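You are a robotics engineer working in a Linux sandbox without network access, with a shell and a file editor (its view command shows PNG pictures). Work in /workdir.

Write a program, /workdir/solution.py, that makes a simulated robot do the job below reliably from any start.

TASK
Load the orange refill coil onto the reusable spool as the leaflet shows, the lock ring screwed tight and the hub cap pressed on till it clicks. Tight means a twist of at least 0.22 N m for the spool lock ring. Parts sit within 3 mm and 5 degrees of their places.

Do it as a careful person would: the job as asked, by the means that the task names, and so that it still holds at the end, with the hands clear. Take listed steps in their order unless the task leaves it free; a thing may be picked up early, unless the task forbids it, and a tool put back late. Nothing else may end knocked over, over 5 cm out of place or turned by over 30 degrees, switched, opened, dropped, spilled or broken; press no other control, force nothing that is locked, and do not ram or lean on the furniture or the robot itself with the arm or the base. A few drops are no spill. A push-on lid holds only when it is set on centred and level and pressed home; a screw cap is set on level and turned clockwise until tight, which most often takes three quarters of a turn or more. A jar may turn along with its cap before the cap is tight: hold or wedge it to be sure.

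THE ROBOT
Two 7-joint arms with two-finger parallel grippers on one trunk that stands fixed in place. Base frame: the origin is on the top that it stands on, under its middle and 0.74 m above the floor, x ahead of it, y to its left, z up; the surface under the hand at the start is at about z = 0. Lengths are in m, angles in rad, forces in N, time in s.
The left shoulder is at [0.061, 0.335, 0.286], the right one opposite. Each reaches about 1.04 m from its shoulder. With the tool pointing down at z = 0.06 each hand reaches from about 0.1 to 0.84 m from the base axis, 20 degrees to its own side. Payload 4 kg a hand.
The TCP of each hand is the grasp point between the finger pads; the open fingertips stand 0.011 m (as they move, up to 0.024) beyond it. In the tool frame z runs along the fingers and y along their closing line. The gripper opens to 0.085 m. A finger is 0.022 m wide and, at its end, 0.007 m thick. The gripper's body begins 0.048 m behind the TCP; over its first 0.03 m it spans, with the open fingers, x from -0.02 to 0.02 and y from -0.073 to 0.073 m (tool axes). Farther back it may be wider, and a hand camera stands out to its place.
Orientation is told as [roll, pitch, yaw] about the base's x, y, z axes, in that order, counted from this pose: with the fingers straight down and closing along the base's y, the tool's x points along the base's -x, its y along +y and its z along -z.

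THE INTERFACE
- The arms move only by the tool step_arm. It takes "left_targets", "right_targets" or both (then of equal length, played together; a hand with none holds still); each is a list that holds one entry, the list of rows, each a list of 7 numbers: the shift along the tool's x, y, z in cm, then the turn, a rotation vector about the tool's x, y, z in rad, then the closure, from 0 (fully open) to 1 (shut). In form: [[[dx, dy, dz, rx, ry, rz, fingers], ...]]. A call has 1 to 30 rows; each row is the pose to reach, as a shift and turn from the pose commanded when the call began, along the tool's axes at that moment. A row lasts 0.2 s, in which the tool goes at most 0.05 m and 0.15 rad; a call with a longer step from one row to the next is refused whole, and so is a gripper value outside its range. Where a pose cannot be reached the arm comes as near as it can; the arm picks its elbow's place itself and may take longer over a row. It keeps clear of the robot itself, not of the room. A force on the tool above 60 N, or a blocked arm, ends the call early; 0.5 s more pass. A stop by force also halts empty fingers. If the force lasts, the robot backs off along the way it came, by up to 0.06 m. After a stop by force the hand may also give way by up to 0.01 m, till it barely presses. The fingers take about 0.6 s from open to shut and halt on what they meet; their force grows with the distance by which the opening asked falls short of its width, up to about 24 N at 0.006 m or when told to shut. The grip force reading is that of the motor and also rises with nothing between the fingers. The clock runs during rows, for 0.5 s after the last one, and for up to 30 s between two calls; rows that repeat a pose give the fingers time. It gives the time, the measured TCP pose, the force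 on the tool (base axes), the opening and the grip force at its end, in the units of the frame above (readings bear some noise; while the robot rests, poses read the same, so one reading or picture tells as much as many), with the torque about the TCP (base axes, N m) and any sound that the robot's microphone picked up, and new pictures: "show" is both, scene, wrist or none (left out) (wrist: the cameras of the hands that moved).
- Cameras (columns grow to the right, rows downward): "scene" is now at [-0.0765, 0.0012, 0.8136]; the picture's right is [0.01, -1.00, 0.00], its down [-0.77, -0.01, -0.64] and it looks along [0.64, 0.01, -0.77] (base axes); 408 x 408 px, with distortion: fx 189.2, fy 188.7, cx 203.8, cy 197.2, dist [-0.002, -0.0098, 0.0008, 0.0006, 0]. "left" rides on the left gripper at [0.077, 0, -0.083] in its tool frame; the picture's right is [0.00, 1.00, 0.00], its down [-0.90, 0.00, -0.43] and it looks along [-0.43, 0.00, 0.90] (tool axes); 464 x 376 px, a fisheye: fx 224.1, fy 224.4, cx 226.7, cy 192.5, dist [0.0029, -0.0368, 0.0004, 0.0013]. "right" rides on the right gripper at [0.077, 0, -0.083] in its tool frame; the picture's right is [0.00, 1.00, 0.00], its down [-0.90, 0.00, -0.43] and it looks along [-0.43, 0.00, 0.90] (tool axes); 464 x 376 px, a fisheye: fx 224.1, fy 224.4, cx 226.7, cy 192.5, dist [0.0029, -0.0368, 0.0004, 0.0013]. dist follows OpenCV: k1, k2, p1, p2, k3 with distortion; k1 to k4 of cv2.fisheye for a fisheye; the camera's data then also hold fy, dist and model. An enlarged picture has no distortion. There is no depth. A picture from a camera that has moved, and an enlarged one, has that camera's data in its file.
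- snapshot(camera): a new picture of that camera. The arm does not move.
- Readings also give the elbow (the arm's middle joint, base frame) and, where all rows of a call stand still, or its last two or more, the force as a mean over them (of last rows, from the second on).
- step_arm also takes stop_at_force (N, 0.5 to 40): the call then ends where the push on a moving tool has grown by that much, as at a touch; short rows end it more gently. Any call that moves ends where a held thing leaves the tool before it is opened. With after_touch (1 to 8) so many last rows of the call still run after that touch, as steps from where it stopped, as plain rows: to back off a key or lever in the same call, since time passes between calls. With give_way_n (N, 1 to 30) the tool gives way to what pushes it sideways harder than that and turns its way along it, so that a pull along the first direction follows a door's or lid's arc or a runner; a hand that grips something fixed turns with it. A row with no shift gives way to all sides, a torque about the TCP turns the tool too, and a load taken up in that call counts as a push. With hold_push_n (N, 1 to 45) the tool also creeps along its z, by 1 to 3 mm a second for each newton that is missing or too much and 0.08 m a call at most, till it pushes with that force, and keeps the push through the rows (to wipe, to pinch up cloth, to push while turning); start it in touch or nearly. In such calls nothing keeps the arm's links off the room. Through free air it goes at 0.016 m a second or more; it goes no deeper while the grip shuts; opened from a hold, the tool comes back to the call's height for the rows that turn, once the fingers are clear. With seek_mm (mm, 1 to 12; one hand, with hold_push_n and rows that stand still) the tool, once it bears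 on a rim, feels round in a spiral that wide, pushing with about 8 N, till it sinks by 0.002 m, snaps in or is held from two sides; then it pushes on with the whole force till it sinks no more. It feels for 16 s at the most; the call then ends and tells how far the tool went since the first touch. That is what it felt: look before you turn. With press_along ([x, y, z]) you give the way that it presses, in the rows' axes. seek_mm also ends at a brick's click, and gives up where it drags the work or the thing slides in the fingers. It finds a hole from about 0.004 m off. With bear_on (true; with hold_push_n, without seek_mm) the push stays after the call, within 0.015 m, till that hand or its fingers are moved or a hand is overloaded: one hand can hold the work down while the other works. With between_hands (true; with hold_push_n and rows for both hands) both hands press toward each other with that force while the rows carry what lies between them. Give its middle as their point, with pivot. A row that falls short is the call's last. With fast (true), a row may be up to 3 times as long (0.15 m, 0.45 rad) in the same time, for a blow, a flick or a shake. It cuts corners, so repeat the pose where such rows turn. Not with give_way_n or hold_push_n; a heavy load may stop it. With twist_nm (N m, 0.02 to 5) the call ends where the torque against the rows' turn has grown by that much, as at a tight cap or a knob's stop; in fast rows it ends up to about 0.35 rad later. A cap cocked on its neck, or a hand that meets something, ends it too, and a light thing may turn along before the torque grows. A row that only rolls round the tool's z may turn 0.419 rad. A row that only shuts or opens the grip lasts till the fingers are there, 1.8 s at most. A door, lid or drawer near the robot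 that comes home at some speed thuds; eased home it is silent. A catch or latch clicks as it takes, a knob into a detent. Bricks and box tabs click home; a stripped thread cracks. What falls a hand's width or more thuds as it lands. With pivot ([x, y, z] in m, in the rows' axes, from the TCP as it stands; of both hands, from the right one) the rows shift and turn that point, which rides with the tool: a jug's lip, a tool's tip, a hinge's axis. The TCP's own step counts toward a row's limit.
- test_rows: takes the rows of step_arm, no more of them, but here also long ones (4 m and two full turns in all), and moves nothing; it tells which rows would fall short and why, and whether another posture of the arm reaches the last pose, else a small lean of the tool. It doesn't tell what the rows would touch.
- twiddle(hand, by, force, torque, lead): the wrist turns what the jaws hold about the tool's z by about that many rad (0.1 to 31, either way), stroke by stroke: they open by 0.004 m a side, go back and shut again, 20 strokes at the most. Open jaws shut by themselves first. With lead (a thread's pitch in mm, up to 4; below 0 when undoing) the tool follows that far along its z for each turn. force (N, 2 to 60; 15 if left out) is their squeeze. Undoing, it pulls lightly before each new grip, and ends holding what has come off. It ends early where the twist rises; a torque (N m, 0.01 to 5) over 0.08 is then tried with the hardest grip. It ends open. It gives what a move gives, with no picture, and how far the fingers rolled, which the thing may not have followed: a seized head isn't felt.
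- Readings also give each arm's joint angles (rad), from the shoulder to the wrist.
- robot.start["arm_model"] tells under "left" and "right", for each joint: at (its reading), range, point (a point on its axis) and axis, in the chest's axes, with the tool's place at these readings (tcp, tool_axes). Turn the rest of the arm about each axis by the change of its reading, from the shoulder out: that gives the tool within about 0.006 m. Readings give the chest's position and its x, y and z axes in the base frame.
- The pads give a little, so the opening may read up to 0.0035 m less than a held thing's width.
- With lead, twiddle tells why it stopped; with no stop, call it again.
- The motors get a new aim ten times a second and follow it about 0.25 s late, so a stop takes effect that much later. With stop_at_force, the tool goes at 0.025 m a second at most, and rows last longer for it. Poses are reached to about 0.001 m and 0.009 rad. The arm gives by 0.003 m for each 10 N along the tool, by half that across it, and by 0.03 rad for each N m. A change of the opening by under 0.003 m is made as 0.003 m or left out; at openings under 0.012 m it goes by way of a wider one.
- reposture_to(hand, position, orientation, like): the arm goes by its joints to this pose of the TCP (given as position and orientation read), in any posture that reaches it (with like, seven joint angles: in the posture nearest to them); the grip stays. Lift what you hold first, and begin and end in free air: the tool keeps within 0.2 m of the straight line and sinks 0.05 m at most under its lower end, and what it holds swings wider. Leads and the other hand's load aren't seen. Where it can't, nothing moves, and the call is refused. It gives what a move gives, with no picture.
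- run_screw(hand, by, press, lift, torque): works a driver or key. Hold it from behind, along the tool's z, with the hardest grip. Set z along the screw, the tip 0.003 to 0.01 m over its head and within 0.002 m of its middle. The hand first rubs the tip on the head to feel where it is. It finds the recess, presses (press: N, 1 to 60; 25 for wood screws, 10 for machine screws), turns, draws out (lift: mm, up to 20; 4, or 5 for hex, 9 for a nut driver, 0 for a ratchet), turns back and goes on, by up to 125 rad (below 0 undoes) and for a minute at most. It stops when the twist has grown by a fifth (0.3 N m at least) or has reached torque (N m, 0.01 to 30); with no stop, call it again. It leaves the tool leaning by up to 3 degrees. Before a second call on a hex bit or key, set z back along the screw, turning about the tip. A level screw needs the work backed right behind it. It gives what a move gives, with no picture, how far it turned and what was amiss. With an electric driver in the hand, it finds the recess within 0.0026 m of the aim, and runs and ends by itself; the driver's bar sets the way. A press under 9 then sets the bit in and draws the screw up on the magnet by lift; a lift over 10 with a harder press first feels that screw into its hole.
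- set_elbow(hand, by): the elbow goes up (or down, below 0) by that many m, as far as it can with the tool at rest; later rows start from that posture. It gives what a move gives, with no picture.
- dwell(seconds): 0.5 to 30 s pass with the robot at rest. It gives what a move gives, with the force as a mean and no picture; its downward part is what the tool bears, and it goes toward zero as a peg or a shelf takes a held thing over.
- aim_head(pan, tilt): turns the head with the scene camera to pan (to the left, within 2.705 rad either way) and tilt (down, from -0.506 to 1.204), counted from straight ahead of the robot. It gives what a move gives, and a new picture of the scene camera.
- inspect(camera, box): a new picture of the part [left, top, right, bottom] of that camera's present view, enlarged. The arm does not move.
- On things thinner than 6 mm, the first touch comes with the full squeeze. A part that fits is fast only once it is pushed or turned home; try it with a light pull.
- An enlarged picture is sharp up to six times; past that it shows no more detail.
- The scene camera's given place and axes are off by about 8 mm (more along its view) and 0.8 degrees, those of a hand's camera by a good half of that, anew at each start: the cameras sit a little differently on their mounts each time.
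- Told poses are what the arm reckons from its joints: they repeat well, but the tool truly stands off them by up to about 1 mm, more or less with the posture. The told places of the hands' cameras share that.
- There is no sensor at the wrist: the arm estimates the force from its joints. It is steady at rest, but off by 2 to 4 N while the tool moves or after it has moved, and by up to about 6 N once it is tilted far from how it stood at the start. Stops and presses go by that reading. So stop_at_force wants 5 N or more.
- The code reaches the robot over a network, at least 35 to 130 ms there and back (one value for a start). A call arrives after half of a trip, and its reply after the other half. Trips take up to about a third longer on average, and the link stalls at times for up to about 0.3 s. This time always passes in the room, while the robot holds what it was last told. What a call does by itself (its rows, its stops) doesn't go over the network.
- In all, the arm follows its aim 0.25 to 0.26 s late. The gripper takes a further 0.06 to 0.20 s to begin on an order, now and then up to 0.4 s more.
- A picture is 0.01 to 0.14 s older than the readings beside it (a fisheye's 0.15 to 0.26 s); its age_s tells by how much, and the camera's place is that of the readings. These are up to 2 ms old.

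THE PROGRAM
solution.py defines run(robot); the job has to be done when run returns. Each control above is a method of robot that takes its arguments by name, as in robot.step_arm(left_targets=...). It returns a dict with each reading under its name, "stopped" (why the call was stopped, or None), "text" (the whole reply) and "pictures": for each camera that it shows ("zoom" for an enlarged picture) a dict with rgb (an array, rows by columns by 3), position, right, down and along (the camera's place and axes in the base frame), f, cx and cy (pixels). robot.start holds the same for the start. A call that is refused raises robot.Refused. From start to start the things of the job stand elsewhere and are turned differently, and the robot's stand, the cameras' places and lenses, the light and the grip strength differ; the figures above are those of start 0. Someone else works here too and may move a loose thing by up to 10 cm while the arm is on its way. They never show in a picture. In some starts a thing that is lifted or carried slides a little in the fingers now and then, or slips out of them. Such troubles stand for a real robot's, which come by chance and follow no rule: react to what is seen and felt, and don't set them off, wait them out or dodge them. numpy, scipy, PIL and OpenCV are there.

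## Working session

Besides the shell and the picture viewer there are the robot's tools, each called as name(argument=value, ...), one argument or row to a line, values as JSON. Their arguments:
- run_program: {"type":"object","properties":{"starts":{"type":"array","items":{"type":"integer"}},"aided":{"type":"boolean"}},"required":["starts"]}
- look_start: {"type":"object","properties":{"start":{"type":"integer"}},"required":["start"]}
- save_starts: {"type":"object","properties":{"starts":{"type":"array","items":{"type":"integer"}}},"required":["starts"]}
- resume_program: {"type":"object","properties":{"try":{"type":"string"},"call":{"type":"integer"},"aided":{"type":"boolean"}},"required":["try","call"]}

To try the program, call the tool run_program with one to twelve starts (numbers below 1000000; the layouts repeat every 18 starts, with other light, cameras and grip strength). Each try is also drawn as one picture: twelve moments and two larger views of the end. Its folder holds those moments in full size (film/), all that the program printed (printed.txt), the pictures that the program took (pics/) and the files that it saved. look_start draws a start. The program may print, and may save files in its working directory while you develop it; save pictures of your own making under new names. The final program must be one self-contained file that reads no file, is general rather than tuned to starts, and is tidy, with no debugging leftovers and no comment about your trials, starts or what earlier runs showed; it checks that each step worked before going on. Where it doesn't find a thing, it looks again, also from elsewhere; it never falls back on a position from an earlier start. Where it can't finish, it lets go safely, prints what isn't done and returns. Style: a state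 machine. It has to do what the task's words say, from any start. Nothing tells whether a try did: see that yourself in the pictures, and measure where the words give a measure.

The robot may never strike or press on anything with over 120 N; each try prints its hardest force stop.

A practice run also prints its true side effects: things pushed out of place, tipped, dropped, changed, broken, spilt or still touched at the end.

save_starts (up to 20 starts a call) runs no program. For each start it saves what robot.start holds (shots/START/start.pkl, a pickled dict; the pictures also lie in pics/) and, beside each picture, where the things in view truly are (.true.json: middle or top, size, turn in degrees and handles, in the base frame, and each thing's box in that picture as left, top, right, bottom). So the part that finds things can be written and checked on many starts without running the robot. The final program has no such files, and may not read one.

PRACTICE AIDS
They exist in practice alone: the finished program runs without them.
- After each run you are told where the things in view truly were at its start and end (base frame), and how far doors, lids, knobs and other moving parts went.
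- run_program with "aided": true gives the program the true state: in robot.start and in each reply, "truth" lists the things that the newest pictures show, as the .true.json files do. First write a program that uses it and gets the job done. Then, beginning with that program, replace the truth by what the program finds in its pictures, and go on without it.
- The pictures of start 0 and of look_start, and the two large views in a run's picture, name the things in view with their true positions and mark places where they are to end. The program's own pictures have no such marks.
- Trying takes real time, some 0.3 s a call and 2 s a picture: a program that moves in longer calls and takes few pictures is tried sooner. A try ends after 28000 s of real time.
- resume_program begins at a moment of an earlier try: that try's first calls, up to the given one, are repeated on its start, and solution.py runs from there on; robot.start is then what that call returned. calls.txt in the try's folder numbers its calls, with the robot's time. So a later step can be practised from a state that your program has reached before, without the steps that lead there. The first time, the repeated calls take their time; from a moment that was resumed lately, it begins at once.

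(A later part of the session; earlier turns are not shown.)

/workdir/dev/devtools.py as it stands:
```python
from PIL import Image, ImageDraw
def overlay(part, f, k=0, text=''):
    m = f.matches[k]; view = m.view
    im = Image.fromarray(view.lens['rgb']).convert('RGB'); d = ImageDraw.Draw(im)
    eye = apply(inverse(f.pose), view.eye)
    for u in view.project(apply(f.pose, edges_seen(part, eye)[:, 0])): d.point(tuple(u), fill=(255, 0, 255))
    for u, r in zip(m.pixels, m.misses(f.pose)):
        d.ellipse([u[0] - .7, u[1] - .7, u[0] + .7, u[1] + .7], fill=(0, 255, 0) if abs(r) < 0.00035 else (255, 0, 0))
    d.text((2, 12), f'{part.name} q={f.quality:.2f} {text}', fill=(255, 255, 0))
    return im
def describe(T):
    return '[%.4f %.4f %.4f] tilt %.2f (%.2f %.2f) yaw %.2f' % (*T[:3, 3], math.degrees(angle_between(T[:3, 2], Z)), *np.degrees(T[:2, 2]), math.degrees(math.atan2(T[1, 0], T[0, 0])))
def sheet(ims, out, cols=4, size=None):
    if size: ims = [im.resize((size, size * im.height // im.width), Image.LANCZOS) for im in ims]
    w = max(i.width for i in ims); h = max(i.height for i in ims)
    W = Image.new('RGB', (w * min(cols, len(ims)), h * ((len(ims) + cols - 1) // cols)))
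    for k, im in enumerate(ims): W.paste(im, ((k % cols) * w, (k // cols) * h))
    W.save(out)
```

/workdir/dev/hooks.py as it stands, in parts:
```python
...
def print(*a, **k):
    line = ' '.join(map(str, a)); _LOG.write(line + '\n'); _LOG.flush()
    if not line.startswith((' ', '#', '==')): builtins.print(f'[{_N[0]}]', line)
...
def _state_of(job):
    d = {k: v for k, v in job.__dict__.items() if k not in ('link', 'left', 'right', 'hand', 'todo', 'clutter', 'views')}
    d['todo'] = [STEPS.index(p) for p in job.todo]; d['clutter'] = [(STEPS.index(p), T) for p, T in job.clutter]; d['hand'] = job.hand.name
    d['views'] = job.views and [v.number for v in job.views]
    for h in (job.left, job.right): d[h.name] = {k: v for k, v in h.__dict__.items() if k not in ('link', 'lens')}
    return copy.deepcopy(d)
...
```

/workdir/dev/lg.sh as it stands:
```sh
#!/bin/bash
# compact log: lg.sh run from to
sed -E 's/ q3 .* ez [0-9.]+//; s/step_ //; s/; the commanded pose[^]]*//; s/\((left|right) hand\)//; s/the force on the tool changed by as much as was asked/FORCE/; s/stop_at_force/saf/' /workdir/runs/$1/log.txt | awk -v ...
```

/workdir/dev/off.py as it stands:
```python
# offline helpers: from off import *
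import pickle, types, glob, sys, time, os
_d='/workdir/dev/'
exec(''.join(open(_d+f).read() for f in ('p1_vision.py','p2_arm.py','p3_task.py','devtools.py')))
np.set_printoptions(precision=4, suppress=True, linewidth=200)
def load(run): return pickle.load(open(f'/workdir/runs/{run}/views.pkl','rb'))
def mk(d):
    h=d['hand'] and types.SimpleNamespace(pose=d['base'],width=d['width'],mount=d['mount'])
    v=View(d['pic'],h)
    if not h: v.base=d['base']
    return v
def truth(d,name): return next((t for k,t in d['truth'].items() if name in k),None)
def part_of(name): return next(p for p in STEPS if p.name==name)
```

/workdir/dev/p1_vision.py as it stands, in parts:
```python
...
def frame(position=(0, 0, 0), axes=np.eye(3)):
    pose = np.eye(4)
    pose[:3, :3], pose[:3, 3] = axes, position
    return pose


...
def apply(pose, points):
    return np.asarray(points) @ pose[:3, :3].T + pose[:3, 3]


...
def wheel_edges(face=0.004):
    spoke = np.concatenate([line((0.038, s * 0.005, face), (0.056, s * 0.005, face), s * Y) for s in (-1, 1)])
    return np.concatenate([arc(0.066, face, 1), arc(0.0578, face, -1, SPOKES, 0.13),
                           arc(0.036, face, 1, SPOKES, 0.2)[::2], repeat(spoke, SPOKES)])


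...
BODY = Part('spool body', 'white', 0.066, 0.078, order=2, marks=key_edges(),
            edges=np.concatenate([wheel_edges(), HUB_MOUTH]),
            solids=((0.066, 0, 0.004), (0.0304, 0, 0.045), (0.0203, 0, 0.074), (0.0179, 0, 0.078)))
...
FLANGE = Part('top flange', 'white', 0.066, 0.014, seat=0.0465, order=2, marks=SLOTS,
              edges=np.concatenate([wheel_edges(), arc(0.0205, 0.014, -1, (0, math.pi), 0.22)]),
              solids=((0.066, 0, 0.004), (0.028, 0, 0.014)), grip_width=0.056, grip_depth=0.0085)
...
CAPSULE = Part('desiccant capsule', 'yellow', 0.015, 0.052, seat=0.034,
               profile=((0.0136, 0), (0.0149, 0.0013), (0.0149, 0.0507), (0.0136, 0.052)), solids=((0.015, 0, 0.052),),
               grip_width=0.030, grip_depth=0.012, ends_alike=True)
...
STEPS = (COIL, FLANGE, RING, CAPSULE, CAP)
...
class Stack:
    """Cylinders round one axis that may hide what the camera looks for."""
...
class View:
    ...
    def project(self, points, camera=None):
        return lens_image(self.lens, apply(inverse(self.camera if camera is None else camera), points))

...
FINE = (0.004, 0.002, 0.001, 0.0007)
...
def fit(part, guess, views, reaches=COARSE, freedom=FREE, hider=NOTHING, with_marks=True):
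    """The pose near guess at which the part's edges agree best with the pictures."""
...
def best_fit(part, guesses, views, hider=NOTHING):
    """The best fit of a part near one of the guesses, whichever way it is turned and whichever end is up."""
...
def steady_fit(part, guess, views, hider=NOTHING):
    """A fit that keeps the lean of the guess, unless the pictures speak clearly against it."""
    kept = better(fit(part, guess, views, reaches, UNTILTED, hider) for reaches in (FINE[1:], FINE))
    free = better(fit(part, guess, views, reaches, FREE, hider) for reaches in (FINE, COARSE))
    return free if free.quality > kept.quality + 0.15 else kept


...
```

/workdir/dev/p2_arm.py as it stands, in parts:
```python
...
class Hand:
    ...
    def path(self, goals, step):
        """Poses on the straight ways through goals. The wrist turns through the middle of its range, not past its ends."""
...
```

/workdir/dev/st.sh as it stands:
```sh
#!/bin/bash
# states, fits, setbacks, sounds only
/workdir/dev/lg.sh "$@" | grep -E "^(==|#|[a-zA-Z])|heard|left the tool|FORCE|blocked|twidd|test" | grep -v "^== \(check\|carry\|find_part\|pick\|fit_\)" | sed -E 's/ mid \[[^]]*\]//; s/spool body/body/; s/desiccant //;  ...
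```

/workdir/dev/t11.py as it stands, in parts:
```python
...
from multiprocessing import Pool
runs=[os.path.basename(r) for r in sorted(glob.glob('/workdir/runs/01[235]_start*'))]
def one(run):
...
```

```bash
cd /workdir/dev && sed -i "s/if k not in ('link', 'left', 'right', 'hand', 'todo', 'clutter', 'views')}/if k not in ('link', 'left', 'right', 'hand', 'todo', 'clutter', 'views', 'begin')}/" hooks.py && ./lg.sh 016_start101 190 250; ./st.sh 016_start101 270 400 | grep -v "^== meas"
```

```text
  192 l t=276.1 [0.5696, 0.1337, 0.0701] [-0.007, -0.003, -2.572] F [-1.7, -2.3, -1.3] T [0.43, -0.21, -0.05] w 0.0684  
  194 l t=278.7 [0.5694, 0.134, 0.0313] [0.005, 0.004, -2.538] F [-0.5, -3.1, -1.0] T [0.44, -0.05, 0.09] w 0.0684 {'saf': 10} 
  195 l t=280.4 [0.5696, 0.1339, 0.0316] [0.007, 0.004, -2.538] F [-0.5, -3.0, -1.0] T [0.45, -0.05, 0.09] w 0.0554  
# take lock ring [0.5692 0.1336 0.0209] tilt 179.70 (0.25 0.18) yaw -0.58 mid [0.5692 0.1336 0.0149] q 1.00 [1] TRUE [0.57, 0.134, 0.015] yaw -170.0 tilt 180
  196 l t=281.7 [0.5696, 0.1332, 0.0514] [0.007, 0.004, -2.538] F [-2.0, -1.4, -1.9] T [0.23, -0.23, -0.19] w 0.0554  
== turn_over (lock ring) after call 196
  197 l t=285.2 [0.5508, 0.0001, 0.2001] [0.002, -0.007, -2.58] F [-0.9, -2.0, -2.8] T [0.22, -0.03, -0.11] w 0.0554  
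  198 l t=290.0 [0.551, -0.0004, 0.2012] [0.908, 0.992, 2.568] F [-3.1, -2.6, -5.4] T [-0.56, 0.08, 0.19] w 0.0554  
  199 l t=292.0 [0.5504, 0.0, 0.2002] [2.273, 1.567, -2.44] F [-1.6, -3.5, -5.4] T [-0.55, 0.14, 0.01] w 0.0554  
# measure_grip lock ring [0.5502 -0.0106 0.1999] tilt 89.70 (0.05 -57.29) yaw 179.59 mid [ 0.5502 -0.0166  0.1999] q 0.99 [2] TRUE [0.551, -0.016, 0.199] yaw 1.0 tilt 90
  201 r t=295.5 [0.5499, -0.0725, 0.1998] [-1.571, -0.005, 3.142] F [0.4, 1.5, -1.5] T [0.25, 0.15, 0.44] w 0.0684  
  203 r t=298.0 [0.5503, -0.0336, 0.1984] [-1.562, -0.005, 3.101] F [0.9, 2.0, -1.4] T [0.2, 0.09, 0.48] w 0.0684 {'saf': 10} 
  204 r t=299.8 [0.5505, -0.0339, 0.1989] [-1.555, -0.005, 3.101] F [1.5, 1.0, -1.2] T [0.24, 0.17, 0.53] w 0.0554  
# take lock ring [0.5513 -0.0105 0.1986] tilt 90.18 (-0.11 -57.30) yaw -179.84 mid [ 0.5512 -0.0165  0.1986] q 0.90 [3] TRUE [0.551, -0.016, 0.199] yaw 0.0 tilt 90
  205 l t=300.8 [0.5506, 0.0001, 0.2003] [2.058, 1.567, -2.655] F [-2.2, -3.4, -5.8] T [-0.58, 0.14, 0.13] w 0.0554  
  206 l t=302.1 [0.5506, 0.0001, 0.2003] [2.06, 1.567, -2.653] F [-2.2, -3.4, -5.1] T [-0.57, 0.14, 0.13] w 0.0677  
  207 l t=303.3 [0.5507, 0.0301, 0.2012] [2.049, 1.567, -2.664] F [-1.3, -4.7, -4.9] T [-0.56, 0.18, -0.03] w 0.0677  
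  208 l t=306.6 [0.421, 0.4402, 0.2999] [0.005, 0.0, 1.572] F [-1.5, -1.7, -2.5] T [0.32, -0.3, -0.23] w 0.0853  
  209 r t=309.8 [0.5506, -0.0336, 0.1987] [-0.003, 0.0, 3.096] F [-1.1, -0.6, 0.7] T [0.01, -0.02, 0.09] w 0.0554  
== carry (lock ring) after call 209
  210 r t=312.3 [0.5084, 0.0354, 0.119] [-0.005, -0.002, -2.459] F [1.5, 0.7, -1.1] T [-0.12, 0.28, -0.03] w 0.0554  
# measure_grip lock ring [0.5080 0.0353 0.0959] tilt 2.87 (2.68 1.04) yaw 162.44 mid [0.5083 0.0354 0.1019] q 0.96 [4] TRUE [0.508, 0.036, 0.103] yaw -26.0 tilt 3
  212 r t=313.5 [0.5079, 0.0356, 0.1162] [0.005, 0.049, -2.459] F [-0.1, 0.4, -1.7] T [-0.06, 0.0, 0.02] w 0.0554  
== fit_ring (lock ring) after call 212
  213 r t=315.2 [0.5091, 0.035, 0.1026] [0.008, 0.053, -2.459] F [3.5, -0.1, 0.6] T [-0.08, 0.14, 0.08] w 0.0554 {'saf': 12} 
  214 r t=316.4 [0.5087, 0.0349, 0.1] [0.009, 0.051, -2.459] F [1.6, -2.5, 5.7] T [0.02, 0.11, 0.09] w 0.0554 {'saf': 12} 
  215 r t=320.0 [0.5093, 0.0367, 0.0997] [0.009, 0.045, 2.257] F [1.4, -0.5, 3.9] T [-0.13, 0.07, 0.03] w 0.0554  
  216 r t=321.0 [0.5093, 0.0367, 0.0997] [0.009, 0.045, 2.257] F [2.9, 0.5, -1.0] T [-0.09, 0.02, 0.03] w 0.0554  
  217 r t=322.4 [0.5081, 0.0366, 0.0996] [0.009, 0.046, 2.248] F [0.0, 0.1, 0.0] T [-0.04, 0.13, 0.0] w 0.0677  
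== tighten (lock ring) after call 217
  218 r t=323.6 [0.5087, 0.0361, 0.099] [0.002, -0.002, 2.248] F [1.0, 0.5, 0.2] T [-0.06, 0.3, 0.14] w 0.0677  
  219 twidd r t=384.4 [0.5097, 0.0363, 0.0955] [-0.012, -0.002, 0.503] F [-0.1, -1.0, -1.2] T [0.18, 0.07, 0.12] w 0.0695 {'by': np.float64(24.262513016336754), 'force': 20, 'torque': 0.35, 'lead': 2.5} ['fingers rolled: 14.312', 
  220 twidd r t=410.3 [0.5102, 0.0366, 0.0953] [0.0, 0.007, 1.562] F [0.5, 0.6, -1.4] T [-0.08, 0.14, 0.12] w 0.0695 {'by': np.float64(9.950513016336755), 'force': 20, 'torque': 0.35, 'lead': 2.5} ['fingers rolled: 2.513', 'stroke
  221 r t=414.5 [0.5114, 0.0382, 0.1013] [-0.003, -0.01, 0.0] F [-0.5, 0.8, 0.4] T [-0.17, 0.02, 0.09] w 0.0695  ['right hand out of reach, approached as far as the arm can: row 16 (row 16: joint 7 at its end (1 is at the shoulder
  222 r t=415.9 [0.5121, 0.0363, 0.1056] [-0.002, -0.007, -0.004] F [-2.1, -5.2, 6.1] T [0.13, 0.05, 0.15] w 0.036  ['stops so far: 1']
  223 r t=416.9 [0.512, 0.0363, 0.1057] [-0.002, -0.009, -0.004] F [-2.2, -5.8, 5.1] T [0.21, 0.08, 0.08] w 0.036  ['right hand out of reach, approached as far as the arm can: row 2 (row 2: joint 7 at its end (1 is at the shoulder
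  224 r t=418.0 [0.512, 0.0363, 0.1057] [0.0, -0.009, -0.004] F [-0.4, -5.3, 6.5] T [0.08, 0.06, 0.21] w 0.036  ['right hand out of reach, approached as far as the arm can: row 2 (row 2: joint 7 at its end (1 is at the shoulder); 
  225 r t=419.0 [0.512, 0.0363, 0.1057] [0.0, -0.011, -0.003] F [-0.4, -5.2, 6.5] T [0.11, 0.03, 0.19] w 0.036  ['right hand out of reach, approached as far as the arm can: row 2 (row 2: joint 7 at its end (1 is at the shoulder); 
  226 r t=420.0 [0.5119, 0.0364, 0.1057] [0.0, -0.013, -0.005] F [2.1, -4.3, 6.1] T [0.03, 0.04, 0.21] w 0.036  ['right hand out of reach, approached as far as the arm can: row 2 (row 2: joint 7 at its end (1 is at the shoulder); 
  227 r t=421.0 [0.5119, 0.0364, 0.1057] [0.0, -0.013, -0.005] F [2.0, -4.3, 6.0] T [0.07, 0.0, 0.25] w 0.036  ['right hand out of reach, approached as far as the arm can: row 2 (row 2: joint 7 at its end (1 is at the shoulder); s
  228 r t=422.1 [0.5118, 0.0364, 0.1057] [0.0, -0.014, -0.005] F [4.5, -3.4, 5.5] T [0.01, 0.0, 0.23] w 0.036  ['right hand out of reach, approached as far as the arm can: row 2 (row 2: joint 7 at its end (1 is at the shoulder); s
  229 r t=423.1 [0.5117, 0.0363, 0.1057] [0.0, -0.017, -0.005] F [6.3, -3.0, 6.5] T [0.04, -0.05, 0.19] w 0.036  ['right hand out of reach, approached as far as the arm can: row 2 (row 2: joint 7 at its end (1 is at the shoulder);
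  230 r t=423.9 [0.5117, 0.0366, 0.1058] [0.0, -0.018, -0.007] F [6.1, -3.1, 6.4] T [0.14, -0.11, 0.14] w 0.036  ['the right upper arm leant on something, up to 6 N', 'stops so far: 1']
  231 r t=425.6 [0.5117, 0.0366, 0.1058] [0.0, -0.018, -0.009] F [-0.4, -0.7, -0.6] T [0.05, 0.09, 0.11] w 0.0482  ['the right upper arm leant on something, up to 6 N', 'stops so far: 1']
  232 r t=426.6 [0.5047, 0.0395, 0.1218] [0.0, -0.011, 0.007] F [-1.1, 0.4, -0.5] T [-0.07, -0.01, 0.13] w 0.0482  ['right hand out of reach, approached as far as the arm can: row 2 (row 2: joint 7 at its end (1 is at the shoulder
lock ring: the right hand cannot draw back
== recover (lock ring) after call 232
  233 r t=427.8 [0.5049, 0.0394, 0.1218] [-0.002, -0.011, 0.007] F [-1.1, 0.3, -0.5] T [-0.08, 0.0, 0.13] w 0.0565  ['stops so far: 1']
  234 r t=429.0 [0.5035, 0.0393, 0.1512] [-0.002, -0.012, 0.018] F [1.2, 0.1, 0.4] T [-0.09, 0.32, -0.01] w 0.0565  ['right hand out of reach, approached as far as the arm can: row 3 (row 3: joint 7 at its end (1 is at the shoulde
  235 r t=430.1 [0.5026, 0.0371, 0.1929] [-0.003, -0.014, 0.025] F [-0.4, 1.0, -0.9] T [-0.27, -0.02, 0.06] w 0.0565  ['right hand out of reach, approached as far as the arm can: row 2 (row 2: joint 6, 7 at its end (1 is at the sh
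  236 repos r t=442.2 [0.4398, -0.4405, 0.3698] [-0.005, 0.0, -2.503] F [-0.2, 0.9, -0.1] T [-0.12, 0.21, 0.0] w 0.0565 {'position': [0.44, -0.44, 0.37], 'orientation': [0.0, 0.0, -2.5], 'like': [0.3, 0.25, 0, 1.5, 0, 1.4, 0]} ['s
== check (lock ring) after call 236
  237 r t=446.0 [0.5081, 0.036, 0.1985] [0.004, -0.002, -2.497] F [-0.1, 0.3, -0.5] T [0.02, 0.1, 0.14] w 0.0853  ['stops so far: 1']
  239 r t=448.9 [0.5083, 0.0362, 0.198] [0.003, -0.007, -1.101] F [-0.6, 1.1, -0.6] T [-0.12, 0.12, 0.01] w 0.0853  ['stops so far: 1']
# look_at_spool spool body [0.5096 0.0361 0.0091] tilt 0.00 (0.00 -0.00) yaw 2.40 mid [0.5096 0.0361 0.0481] q 0.84 [5] TRUE [0.51, 0.037, 0.048] yaw 90.0 tilt 0
# check lock ring [0.5097 0.0359 0.0695] tilt 0.00 (0.00 0.00) yaw 2.29 mid [0.5097 0.0359 0.0755] q 0.88 [6] TRUE [0.51, 0.037, 0.076] yaw -35.0 tilt 0
== tighten (lock ring) after call 240
  241 r t=452.1 [0.5096, 0.0358, 0.0913] [0.004, -0.007, -1.103] F [-1.3, 0.8, -1.1] T [-0.22, -0.05, 0.08] w 0.0684  ['stops so far: 1']
  242 r t=453.1 [0.5098, 0.0359, 0.0926] [-0.005, -0.002, -1.103] F [0.2, 1.8, -1.7] T [-0.18, 0.23, 0.13] w 0.0684  ['stops so far: 1']
  243 twidd r t=464.7 [0.5096, 0.0361, 0.0935] [-0.003, 0.007, -1.169] F [-0.2, 0.9, -1.8] T [-0.13, 0.11, 0.11] w 0.0698 {'by': 7.5398223686155035, 'force': 20, 'torque': 0.35, 'lead': 2.5} ['stops so far: 1', 'fingers rolled: 0.
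  244 r t=469.1 [0.51, 0.0366, 0.0937] [0.004, 0.005, -0.269] F [0.1, 0.7, 0.2] T [-0.1, -0.05, 0.04] w 0.0698  ['stops so far: 1']
  245 r t=471.0 [0.5097, 0.0359, 0.0938] [0.002, 0.005, -0.271] F [0.9, 0.5, 0.5] T [-0.34, 0.27, -0.04] w 0.0562  ['stops so far: 1']
  246 r t=472.0 [0.5097, 0.036, 0.0938] [0.0, 0.004, -0.305] F [1.1, -1.1, 1.4] T [0.02, 0.1, 0.87] w 0.0562  ['stops so far: 1']
  247 r t=473.0 [0.5096, 0.0361, 0.0937] [0.0, 0.003, -0.358] F [-0.2, -0.7, -1.3] T [0.31, -0.17, 1.18] w 0.0562  ['stops so far: 1']
  248 r t=474.1 [0.5092, 0.0363, 0.0937] [0.0, 0.004, -0.433] F [0.0, -0.1, 1.7] T [0.06, 0.19, 0.66] w 0.0562  ['stops so far: 1']
  249 r t=475.1 [0.5095, 0.0362, 0.0937] [-0.002, 0.005, -0.492] F [-0.4, 0.0, -1.3] T [-0.12, 0.07, 0.66] w 0.0554  ['stops so far: 1']
  250 r t=476.1 [0.5092, 0.0364, 0.0936] [-0.001, 0.005, -0.544] F [0.0, 0.5, -1.6] T [0.14, 0.04, 0.74] w 0.0554  ['stops so far: 1']
# take capsule [0.5528 -0.3517 0.0101] tilt 0.35 (0.31 -0.17) yaw 0.32 q 0.99 [10] TRUE [0.553, -0.35, 0.035] yaw 138.0 tilt 1
# measure_grip capsule [0.5101 0.0362 0.0948] tilt 0.13 (-0.11 -0.07) yaw 2.22 q 0.91 [11] TRUE [0.51, 0.037, 0.121] yaw 139.0 tilt 0
# look_at_spool body [0.5100 0.0360 0.0083] tilt 0.00 (0.00 0.00) yaw 2.36 q 0.97 [12] TRUE [0.51, 0.037, 0.048] yaw 89.0 tilt 0
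# check capsule [0.5100 0.0361 0.0671] tilt 0.00 (0.00 0.00) yaw 2.36 q 0.29 [13] TRUE [0.51, 0.037, 0.068] yaw 139.0 tilt 0
# best 1.3s capsule [0.5050 0.0349 0.0817] tilt 46.56 (41.40 4.13) yaw -3.39 q 0.48 [14] TRUE [0.51, 0.037, 0.068] yaw 139.0 tilt 0
# best 1.2s capsule [0.5051 0.0310 0.0826] tilt 59.79 (37.72 32.08) yaw -19.49 q 0.42 [15] TRUE [0.51, 0.037, 0.068] yaw 139.0 tilt 0
capsule: it is not to be seen
== recover (capsule) after call 320
# look_at_spool body [0.5096 0.0359 0.0093] tilt 0.00 (-0.00 -0.00) yaw 0.75 q 0.80 [16] TRUE [0.51, 0.037, 0.048] yaw 89.0 tilt 0
# check capsule [0.5098 0.0359 0.0669] tilt 0.00 (-0.00 0.00) yaw 2.39 q 0.29 [17] TRUE [0.51, 0.037, 0.068] yaw 139.0 tilt 0
# best 1.2s capsule [0.5082 0.0281 0.0807] tilt 60.75 (14.46 47.85) yaw -8.38 q 0.47 [18] TRUE [0.51, 0.037, 0.068] yaw 139.0 tilt 0
# best 1.1s capsule [0.5045 0.0306 0.0807] tilt 58.12 (37.54 30.95) yaw -18.31 q 0.45 [19] TRUE [0.51, 0.037, 0.068] yaw 139.0 tilt 0
capsule: it is not to be seen
== recover (capsule) after call 359
# look_at_spool body [0.5100 0.0357 0.0094] tilt 0.00 (0.00 -0.00) yaw 0.71 q 0.70 [20] TRUE [0.51, 0.037, 0.048] yaw 89.0 tilt 0
# check capsule [0.5106 0.0358 0.0432] tilt 0.00 (-0.00 -0.00) yaw 2.34 q 0.69 [21] TRUE [0.51, 0.037, 0.068] yaw 139.0 tilt 0
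# best 0.1s hub cap [0.4706 -0.3513 0.0097] tilt 1.00 (-0.55 0.83) yaw -0.05 q 0.98 [22] TRUE [0.471, -0.351, 0.018] yaw 100.0 tilt 0
# take it right cost 0.00 of best 0.00 twist, lean (-1.2774005562362305, array([-0.0146, -0.0097,  0.    ]))
# take hub cap [0.4706 -0.3517 0.0101] tilt 0.28 (-0.18 0.22) yaw -0.17 q 0.98 [23] TRUE [0.471, -0.35, 0.018] yaw 100.0 tilt 1
# measure_grip hub cap [0.5113 0.0361 0.1056] tilt 0.17 (0.05 -0.16) yaw 2.66 q 0.93 [24] TRUE [0.511, 0.037, 0.114] yaw 100.0 tilt 2
== press (hub cap) after call 389
  395 r t=666.4 [0.5105, 0.0361, 0.1244] [-0.002, 0.001, 2.548] F [-4.7, -2.2, 15.9] T [-0.06, 0.29, 0.14] w 0.0  ['heard: snap', 'stops so far: 1']
heard : snap
# look_at_spool body [0.5090 0.0362 0.0083] tilt 0.00 (-0.00 0.00) yaw 2.36 q 1.00 [25] TRUE [0.51, 0.037, 0.048] yaw 89.0 tilt 0
# check hub cap [0.5096 0.0359 0.0829] tilt 0.00 (-0.00 -0.00) yaw 2.37 q 0.91 [26] TRUE [0.51, 0.037, 0.092] yaw 100.0 tilt 0
== finish ([]) after call 400
```

View /workdir/runs/016_start101/film.png

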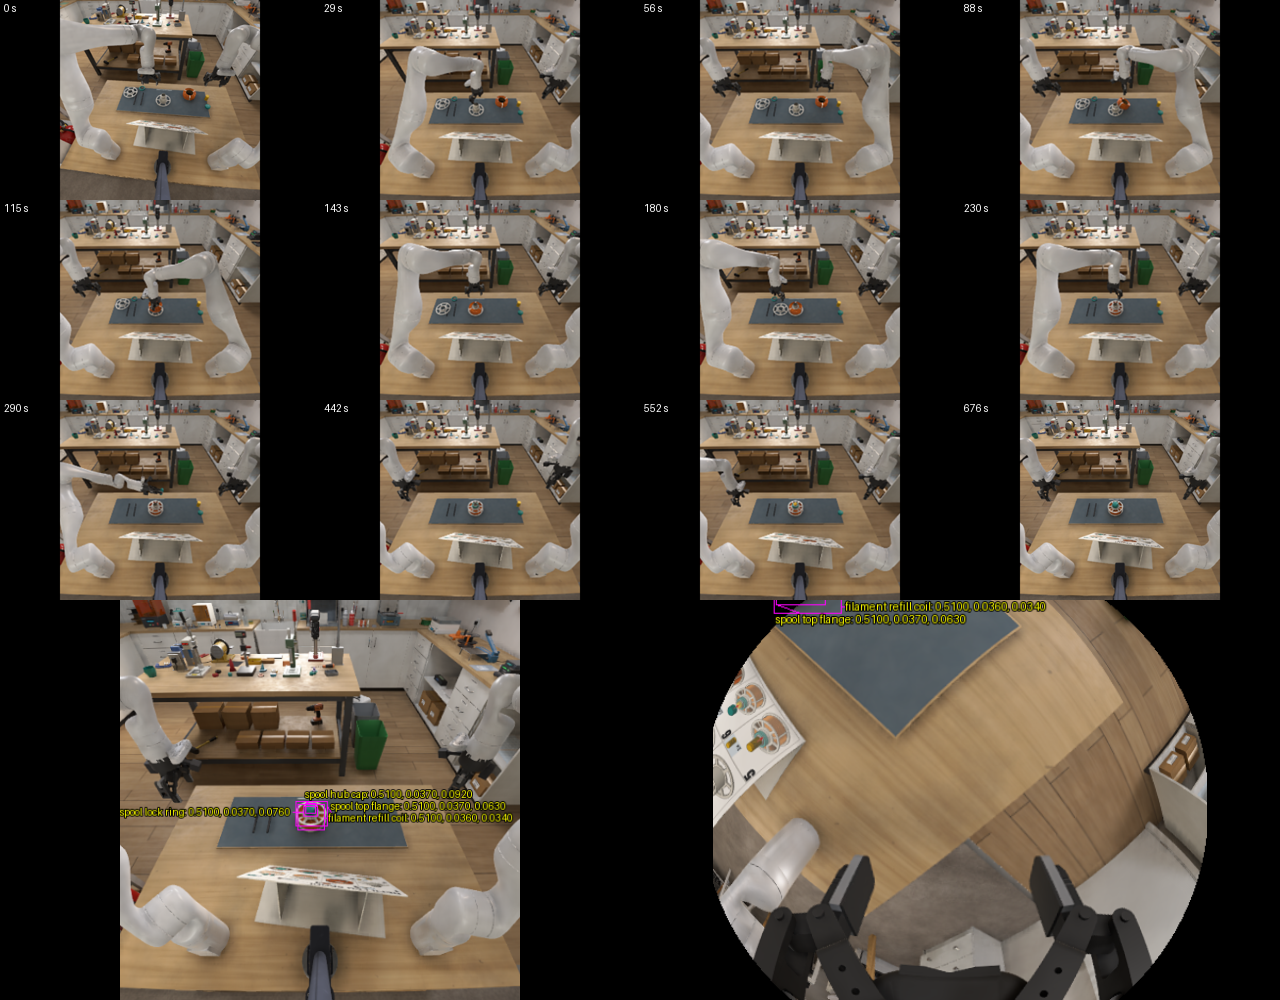

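```bash
cd /workdir/dev && grep -hE "^# check.* desiccant" ../runs/01[2356]*/log.txt | grep "0.068\]" | grep -oE "q [0-9.]+" | sort | tr '\n' ' '; for n in "lock ring" "hub cap"; do echo; grep -hE "^# check.* $n" ../runs/01[2356]*/log.txt | grep -E "0.0(76|92)\] yaw" | grep -oE "q [0-9.]+" | sort | tr '\n' ' '; done; echo; grep -hE "^# best.* top flange" ../runs/01[2356]*/log.txt | grep -E "0.063\] yaw" | grep -oE "q [0-9.]+" | sort | tr '\n' ' '
cat > t13.py <<'E'
from off import *
D=load('016_start101')
zs=[d for d in D if d['state']=='check' and d['part']=='desiccant capsule' and 'model' not in d['pic']]
ims=[]
for a,b in zip(zs[::2],zs[1::2]):
    vs=[mk(a),mk(b)]
    sp=frame((0.51,0.036,0.009))
    h=Stack(sp,[s for p in STEPS[:3] for s in p.seated_solids]+list(BODY.solids))
    f=steady_fit(CAPSULE,frame(Z*CAPSULE.seat)@sp,vs,h); print(describe(f.pose),f.quality)
    for k in (0,1):
        im=overlay(CAPSULE,f,k); c=vs[k].project(apply(sp,Z*0.082)); ims.append(im.crop((c[0]-80,c[1]-80,c[0]+80,c[1]+80)).resize((600,600),Image.BICUBIC))
sheet(ims,'/tmp/a.png',3)
E
python3 t13.py
```

```text
q 0.29 q 0.29 q 0.69 q 0.70 q 0.70 q 0.72 q 0.72 q 0.72 q 0.74 q 0.75 q 0.78 q 0.79 q 0.81 q 0.81 q 0.82 q 0.83 q 0.84 q 0.84 
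q 0.76 q 0.77 q 0.82 q 0.84 q 0.87 q 0.88 q 0.88 q 0.88 q 0.88 q 0.89 q 0.91 q 0.93 q 0.94 q 0.95 q 0.96 q 0.97 q 0.98 
q 0.72 q 0.82 q 0.87 q 0.88 q 0.89 q 0.91 q 0.91 q 0.92 q 0.92 q 0.92 q 0.93 q 0.93 q 0.93 q 0.94 q 0.94 
q 0.54 q 0.60 q 0.64 q 0.65 q 0.73 q 0.74 q 0.74 q 0.75 q 0.76 q 0.78 q 0.78 q 0.79 q 0.80 q 0.80 q 0.80 q 0.80 q 0.81 q 0.81 q 0.82 [0.5103 0.0360 0.0423] tilt 0.00 (0.00 -0.00) yaw 0.04 0.6711409395973155
[0.5103 0.0358 0.0429] tilt 0.00 (0.00 0.00) yaw 0.11 0.74
[0.5106 0.0358 0.0433] tilt 0.00 (0.00 -0.00) yaw 0.08 0.6754966887417219
```

View /tmp/a.png

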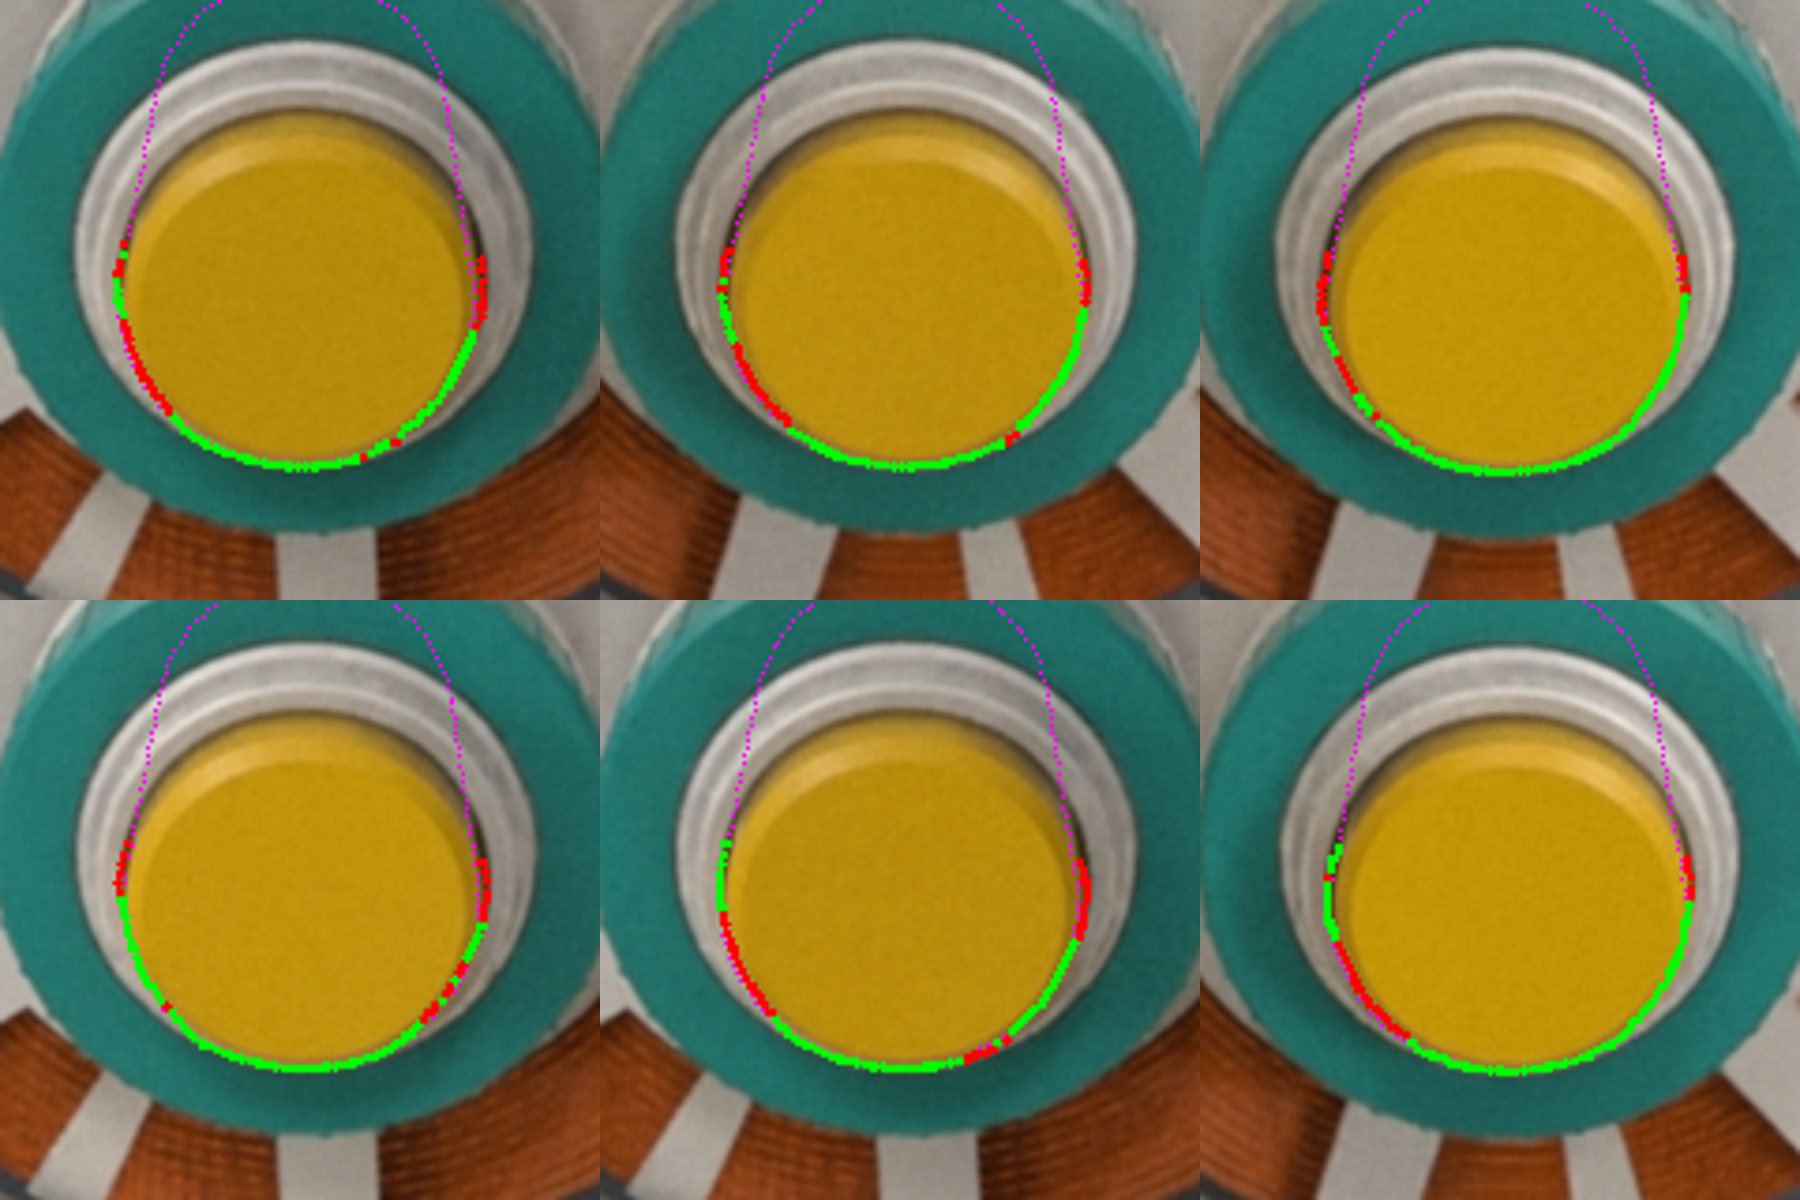

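```bash
cd /workdir/dev && grep -E "^# (best|pick|take|measure_grip).* top flange" ../runs/01[2356]*/log.txt | grep -E "q 0\.(5|6)" | sed -E 's/mid \[[^]]*\]//; s/..\/runs\///' | cut -c1-200 | head -20
cat > t13.py <<'E'
from off import *
ims=[]; res=[]
for r in sorted(glob.glob('/workdir/runs/01[235]_start*')):
    run=os.path.basename(r)
    D=load(run)
    zs=[d for d in D if d['state']=='check' and d['part']=='top flange' and 'model' not in d['pic']]
    for a,b in zip(zs[::2],zs[1::2]):
        t=truth(b,'top flange')
        if abs(t['centre'][2]-0.063)>0.001: continue
        vs=[mk(a),mk(b)]; sp=a['spool']
        h=Stack(sp,[s for p in STEPS[:1] for s in p.seated_solids]+list(BODY.solids))
        f=best_fit(FLANGE,[frame(Z*FLANGE.seat)@sp],vs,h)
        W=replace(FLANGE,edges=wheel_edges())
        g=fit(W,f.pose,vs,FINE,hider=h,with_marks=False)
        res.append((f.quality,g.quality,run,f))
res.sort(key=lambda x:x[0])
for q,g,run,f in res: print(run,'%.2f wheel only %.2f'%(q,g))
sheet([overlay(FLANGE,f,k).resize((620,620),Image.LANCZOS) for *_,f in res[:3] for k in (0,1)],'/tmp/a.png',3)
E
python3 t13.py
```

```text
013_start10/log.txt:# best 0.2s top flange [0.5102 0.0244 0.0548] tilt 0.46 (-0.09 -0.45) yaw -0.27  q 0.65 [16] TRUE [0.511, 0.025, 0.063] yaw -90.0 tilt 0
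013_start12/log.txt:# best 0.2s top flange [0.5753 0.2394 0.0114] tilt 5.31 (5.31 0.05) yaw 27.80  q 0.62 [13] TRUE [0.576, 0.24, 0.018] yaw 117.0 tilt 6
013_start15/log.txt:# measure_grip top flange [0.5097 -0.0196 0.0970] tilt 0.27 (-0.22 -0.16) yaw -179.98  q 0.66 [7] TRUE [0.51, -0.02, 0.104] yaw -90.0 tilt 0
013_start3/log.txt:# best 0.1s top flange [0.6431 0.1833 0.0094] tilt 6.55 (6.54 -0.01) yaw 14.11  q 0.55 [5] TRUE [0.644, 0.183, 0.017] yaw -76.0 tilt 7
013_start3/log.txt:# best 0.2s top flange [0.6430 0.1833 0.0099] tilt 6.49 (6.47 -0.16) yaw 14.08  q 0.67 [7] TRUE [0.644, 0.183, 0.017] yaw -76.0 tilt 7
013_start3/log.txt:# measure_grip top flange [0.5113 -0.0704 0.0962] tilt 0.16 (0.05 0.15) yaw 0.30  q 0.62 [9] TRUE [0.511, -0.071, 0.103] yaw -90.0 tilt 0
013_start3/log.txt:# best 0.2s top flange [0.5114 -0.0707 0.0566] tilt 0.29 (-0.16 0.24) yaw 0.33  q 0.60 [11] TRUE [0.511, -0.071, 0.063] yaw -90.0 tilt 0
015_start100/log.txt:# best 0.2s top flange [0.5291 0.1889 0.0144] tilt 4.88 (-0.06 -4.88) yaw 16.19  q 0.68 [13] TRUE [0.53, 0.188, 0.022] yaw -74.0 tilt 5
015_start100/log.txt:# measure_grip top flange [0.5101 0.0287 0.0947] tilt 0.33 (-0.21 0.25) yaw 2.11  q 0.58 [15] TRUE [0.51, 0.029, 0.102] yaw -88.0 tilt 1
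015_start104/log.txt:# measure_grip top flange [0.5102 0.0295 0.0967] tilt 0.36 (0.35 0.07) yaw -0.41  q 0.61 [15] TRUE [0.51, 0.029, 0.104] yaw 90.0 tilt 0
015_start105/log.txt:# best 0.2s top flange [0.6041 0.1552 0.0144] tilt 6.73 (6.72 -0.02) yaw 110.15  q 0.62 [16] TRUE [0.605, 0.155, 0.021] yaw -160.0 tilt 7
015_start108/log.txt:# best 0.2s top flange [0.5885 0.1997 0.0149] tilt 5.38 (2.52 -4.74) yaw 89.52  q 0.68 [9] TRUE [0.588, 0.199, 0.022] yaw -180.0 tilt 5
015_start108/log.txt:# best 1.2s top flange [0.5429 0.0847 0.0514] tilt 39.97 (21.22 30.07) yaw 140.97  q 0.67 [13] TRUE [0.545, 0.089, 0.056] yaw -131.0 tilt 40
015_start16/log.txt:# best 0.2s top flange [0.6429 0.2426 0.0094] tilt 6.34 (6.33 0.02) yaw 69.97  q 0.69 [9] TRUE [0.644, 0.242, 0.017] yaw 160.0 tilt 6
015_start16/log.txt:# best 1.5s top flange [0.5912 0.1573 0.0128] tilt 3.64 (0.74 -3.56) yaw 41.88  q 0.62 [13] TRUE [0.591, 0.157, 0.02] yaw 132.0 tilt 4
015_start16/log.txt:# best 0.1s top flange [0.5112 0.0296 0.0543] tilt 0.68 (-0.19 -0.65) yaw 0.24  q 0.54 [17] TRUE [0.511, 0.029, 0.063] yaw 90.0 tilt 0
015_start16/log.txt:# best 1.0s top flange [0.5100 0.0303 0.0554] tilt 0.25 (-0.23 0.09) yaw 0.17  q 0.64 [18] TRUE [0.511, 0.029, 0.063] yaw 90.0 tilt 0
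015_start17/log.txt:# best 1.0s top flange [0.5394 0.0778 0.0504] tilt 39.60 (17.75 31.92) yaw -16.45  q 0.56 [19] TRUE [0.542, 0.081, 0.057] yaw -98.0 tilt 40
015_start17/log.txt:# best 1.0s top flange [0.5387 0.0775 0.0510] tilt 39.84 (17.73 32.14) yaw -16.29  q 0.56 [22] TRUE [0.542, 0.081, 0.057] yaw -98.0 tilt 40
015_start16 0.54 wheel only 0.53
013_start3 0.59 wheel only 0.59
013_start10 0.61 wheel only 0.64
012_start6 0.70 wheel only 0.67
013_start5 0.72 wheel only 0.73
015_start16 0.73 wheel only 0.74
013_start14 0.73 wheel only 0.73
015_start100 0.75 wheel only 0.71
015_start106 0.76 wheel only 0.79
013_start15 0.77 wheel only 0.77
013_start12 0.77 wheel only 0.80
013_start9 0.77 wheel only 0.79
012_start1 0.78 wheel only 0.77
015_start8 0.78 wheel only 0.78
013_start2 0.78 wheel only 0.79
015_start104 0.80 wheel only 0.77
015_start101 0.80 wheel only 0.79
012_start0 0.80 wheel only 0.80
012_start13 0.80 wheel only 0.80
013_start7 0.81 wheel only 0.79
013_start11 0.81 wheel only 0.80
013_start4 0.81 wheel only 0.80
```

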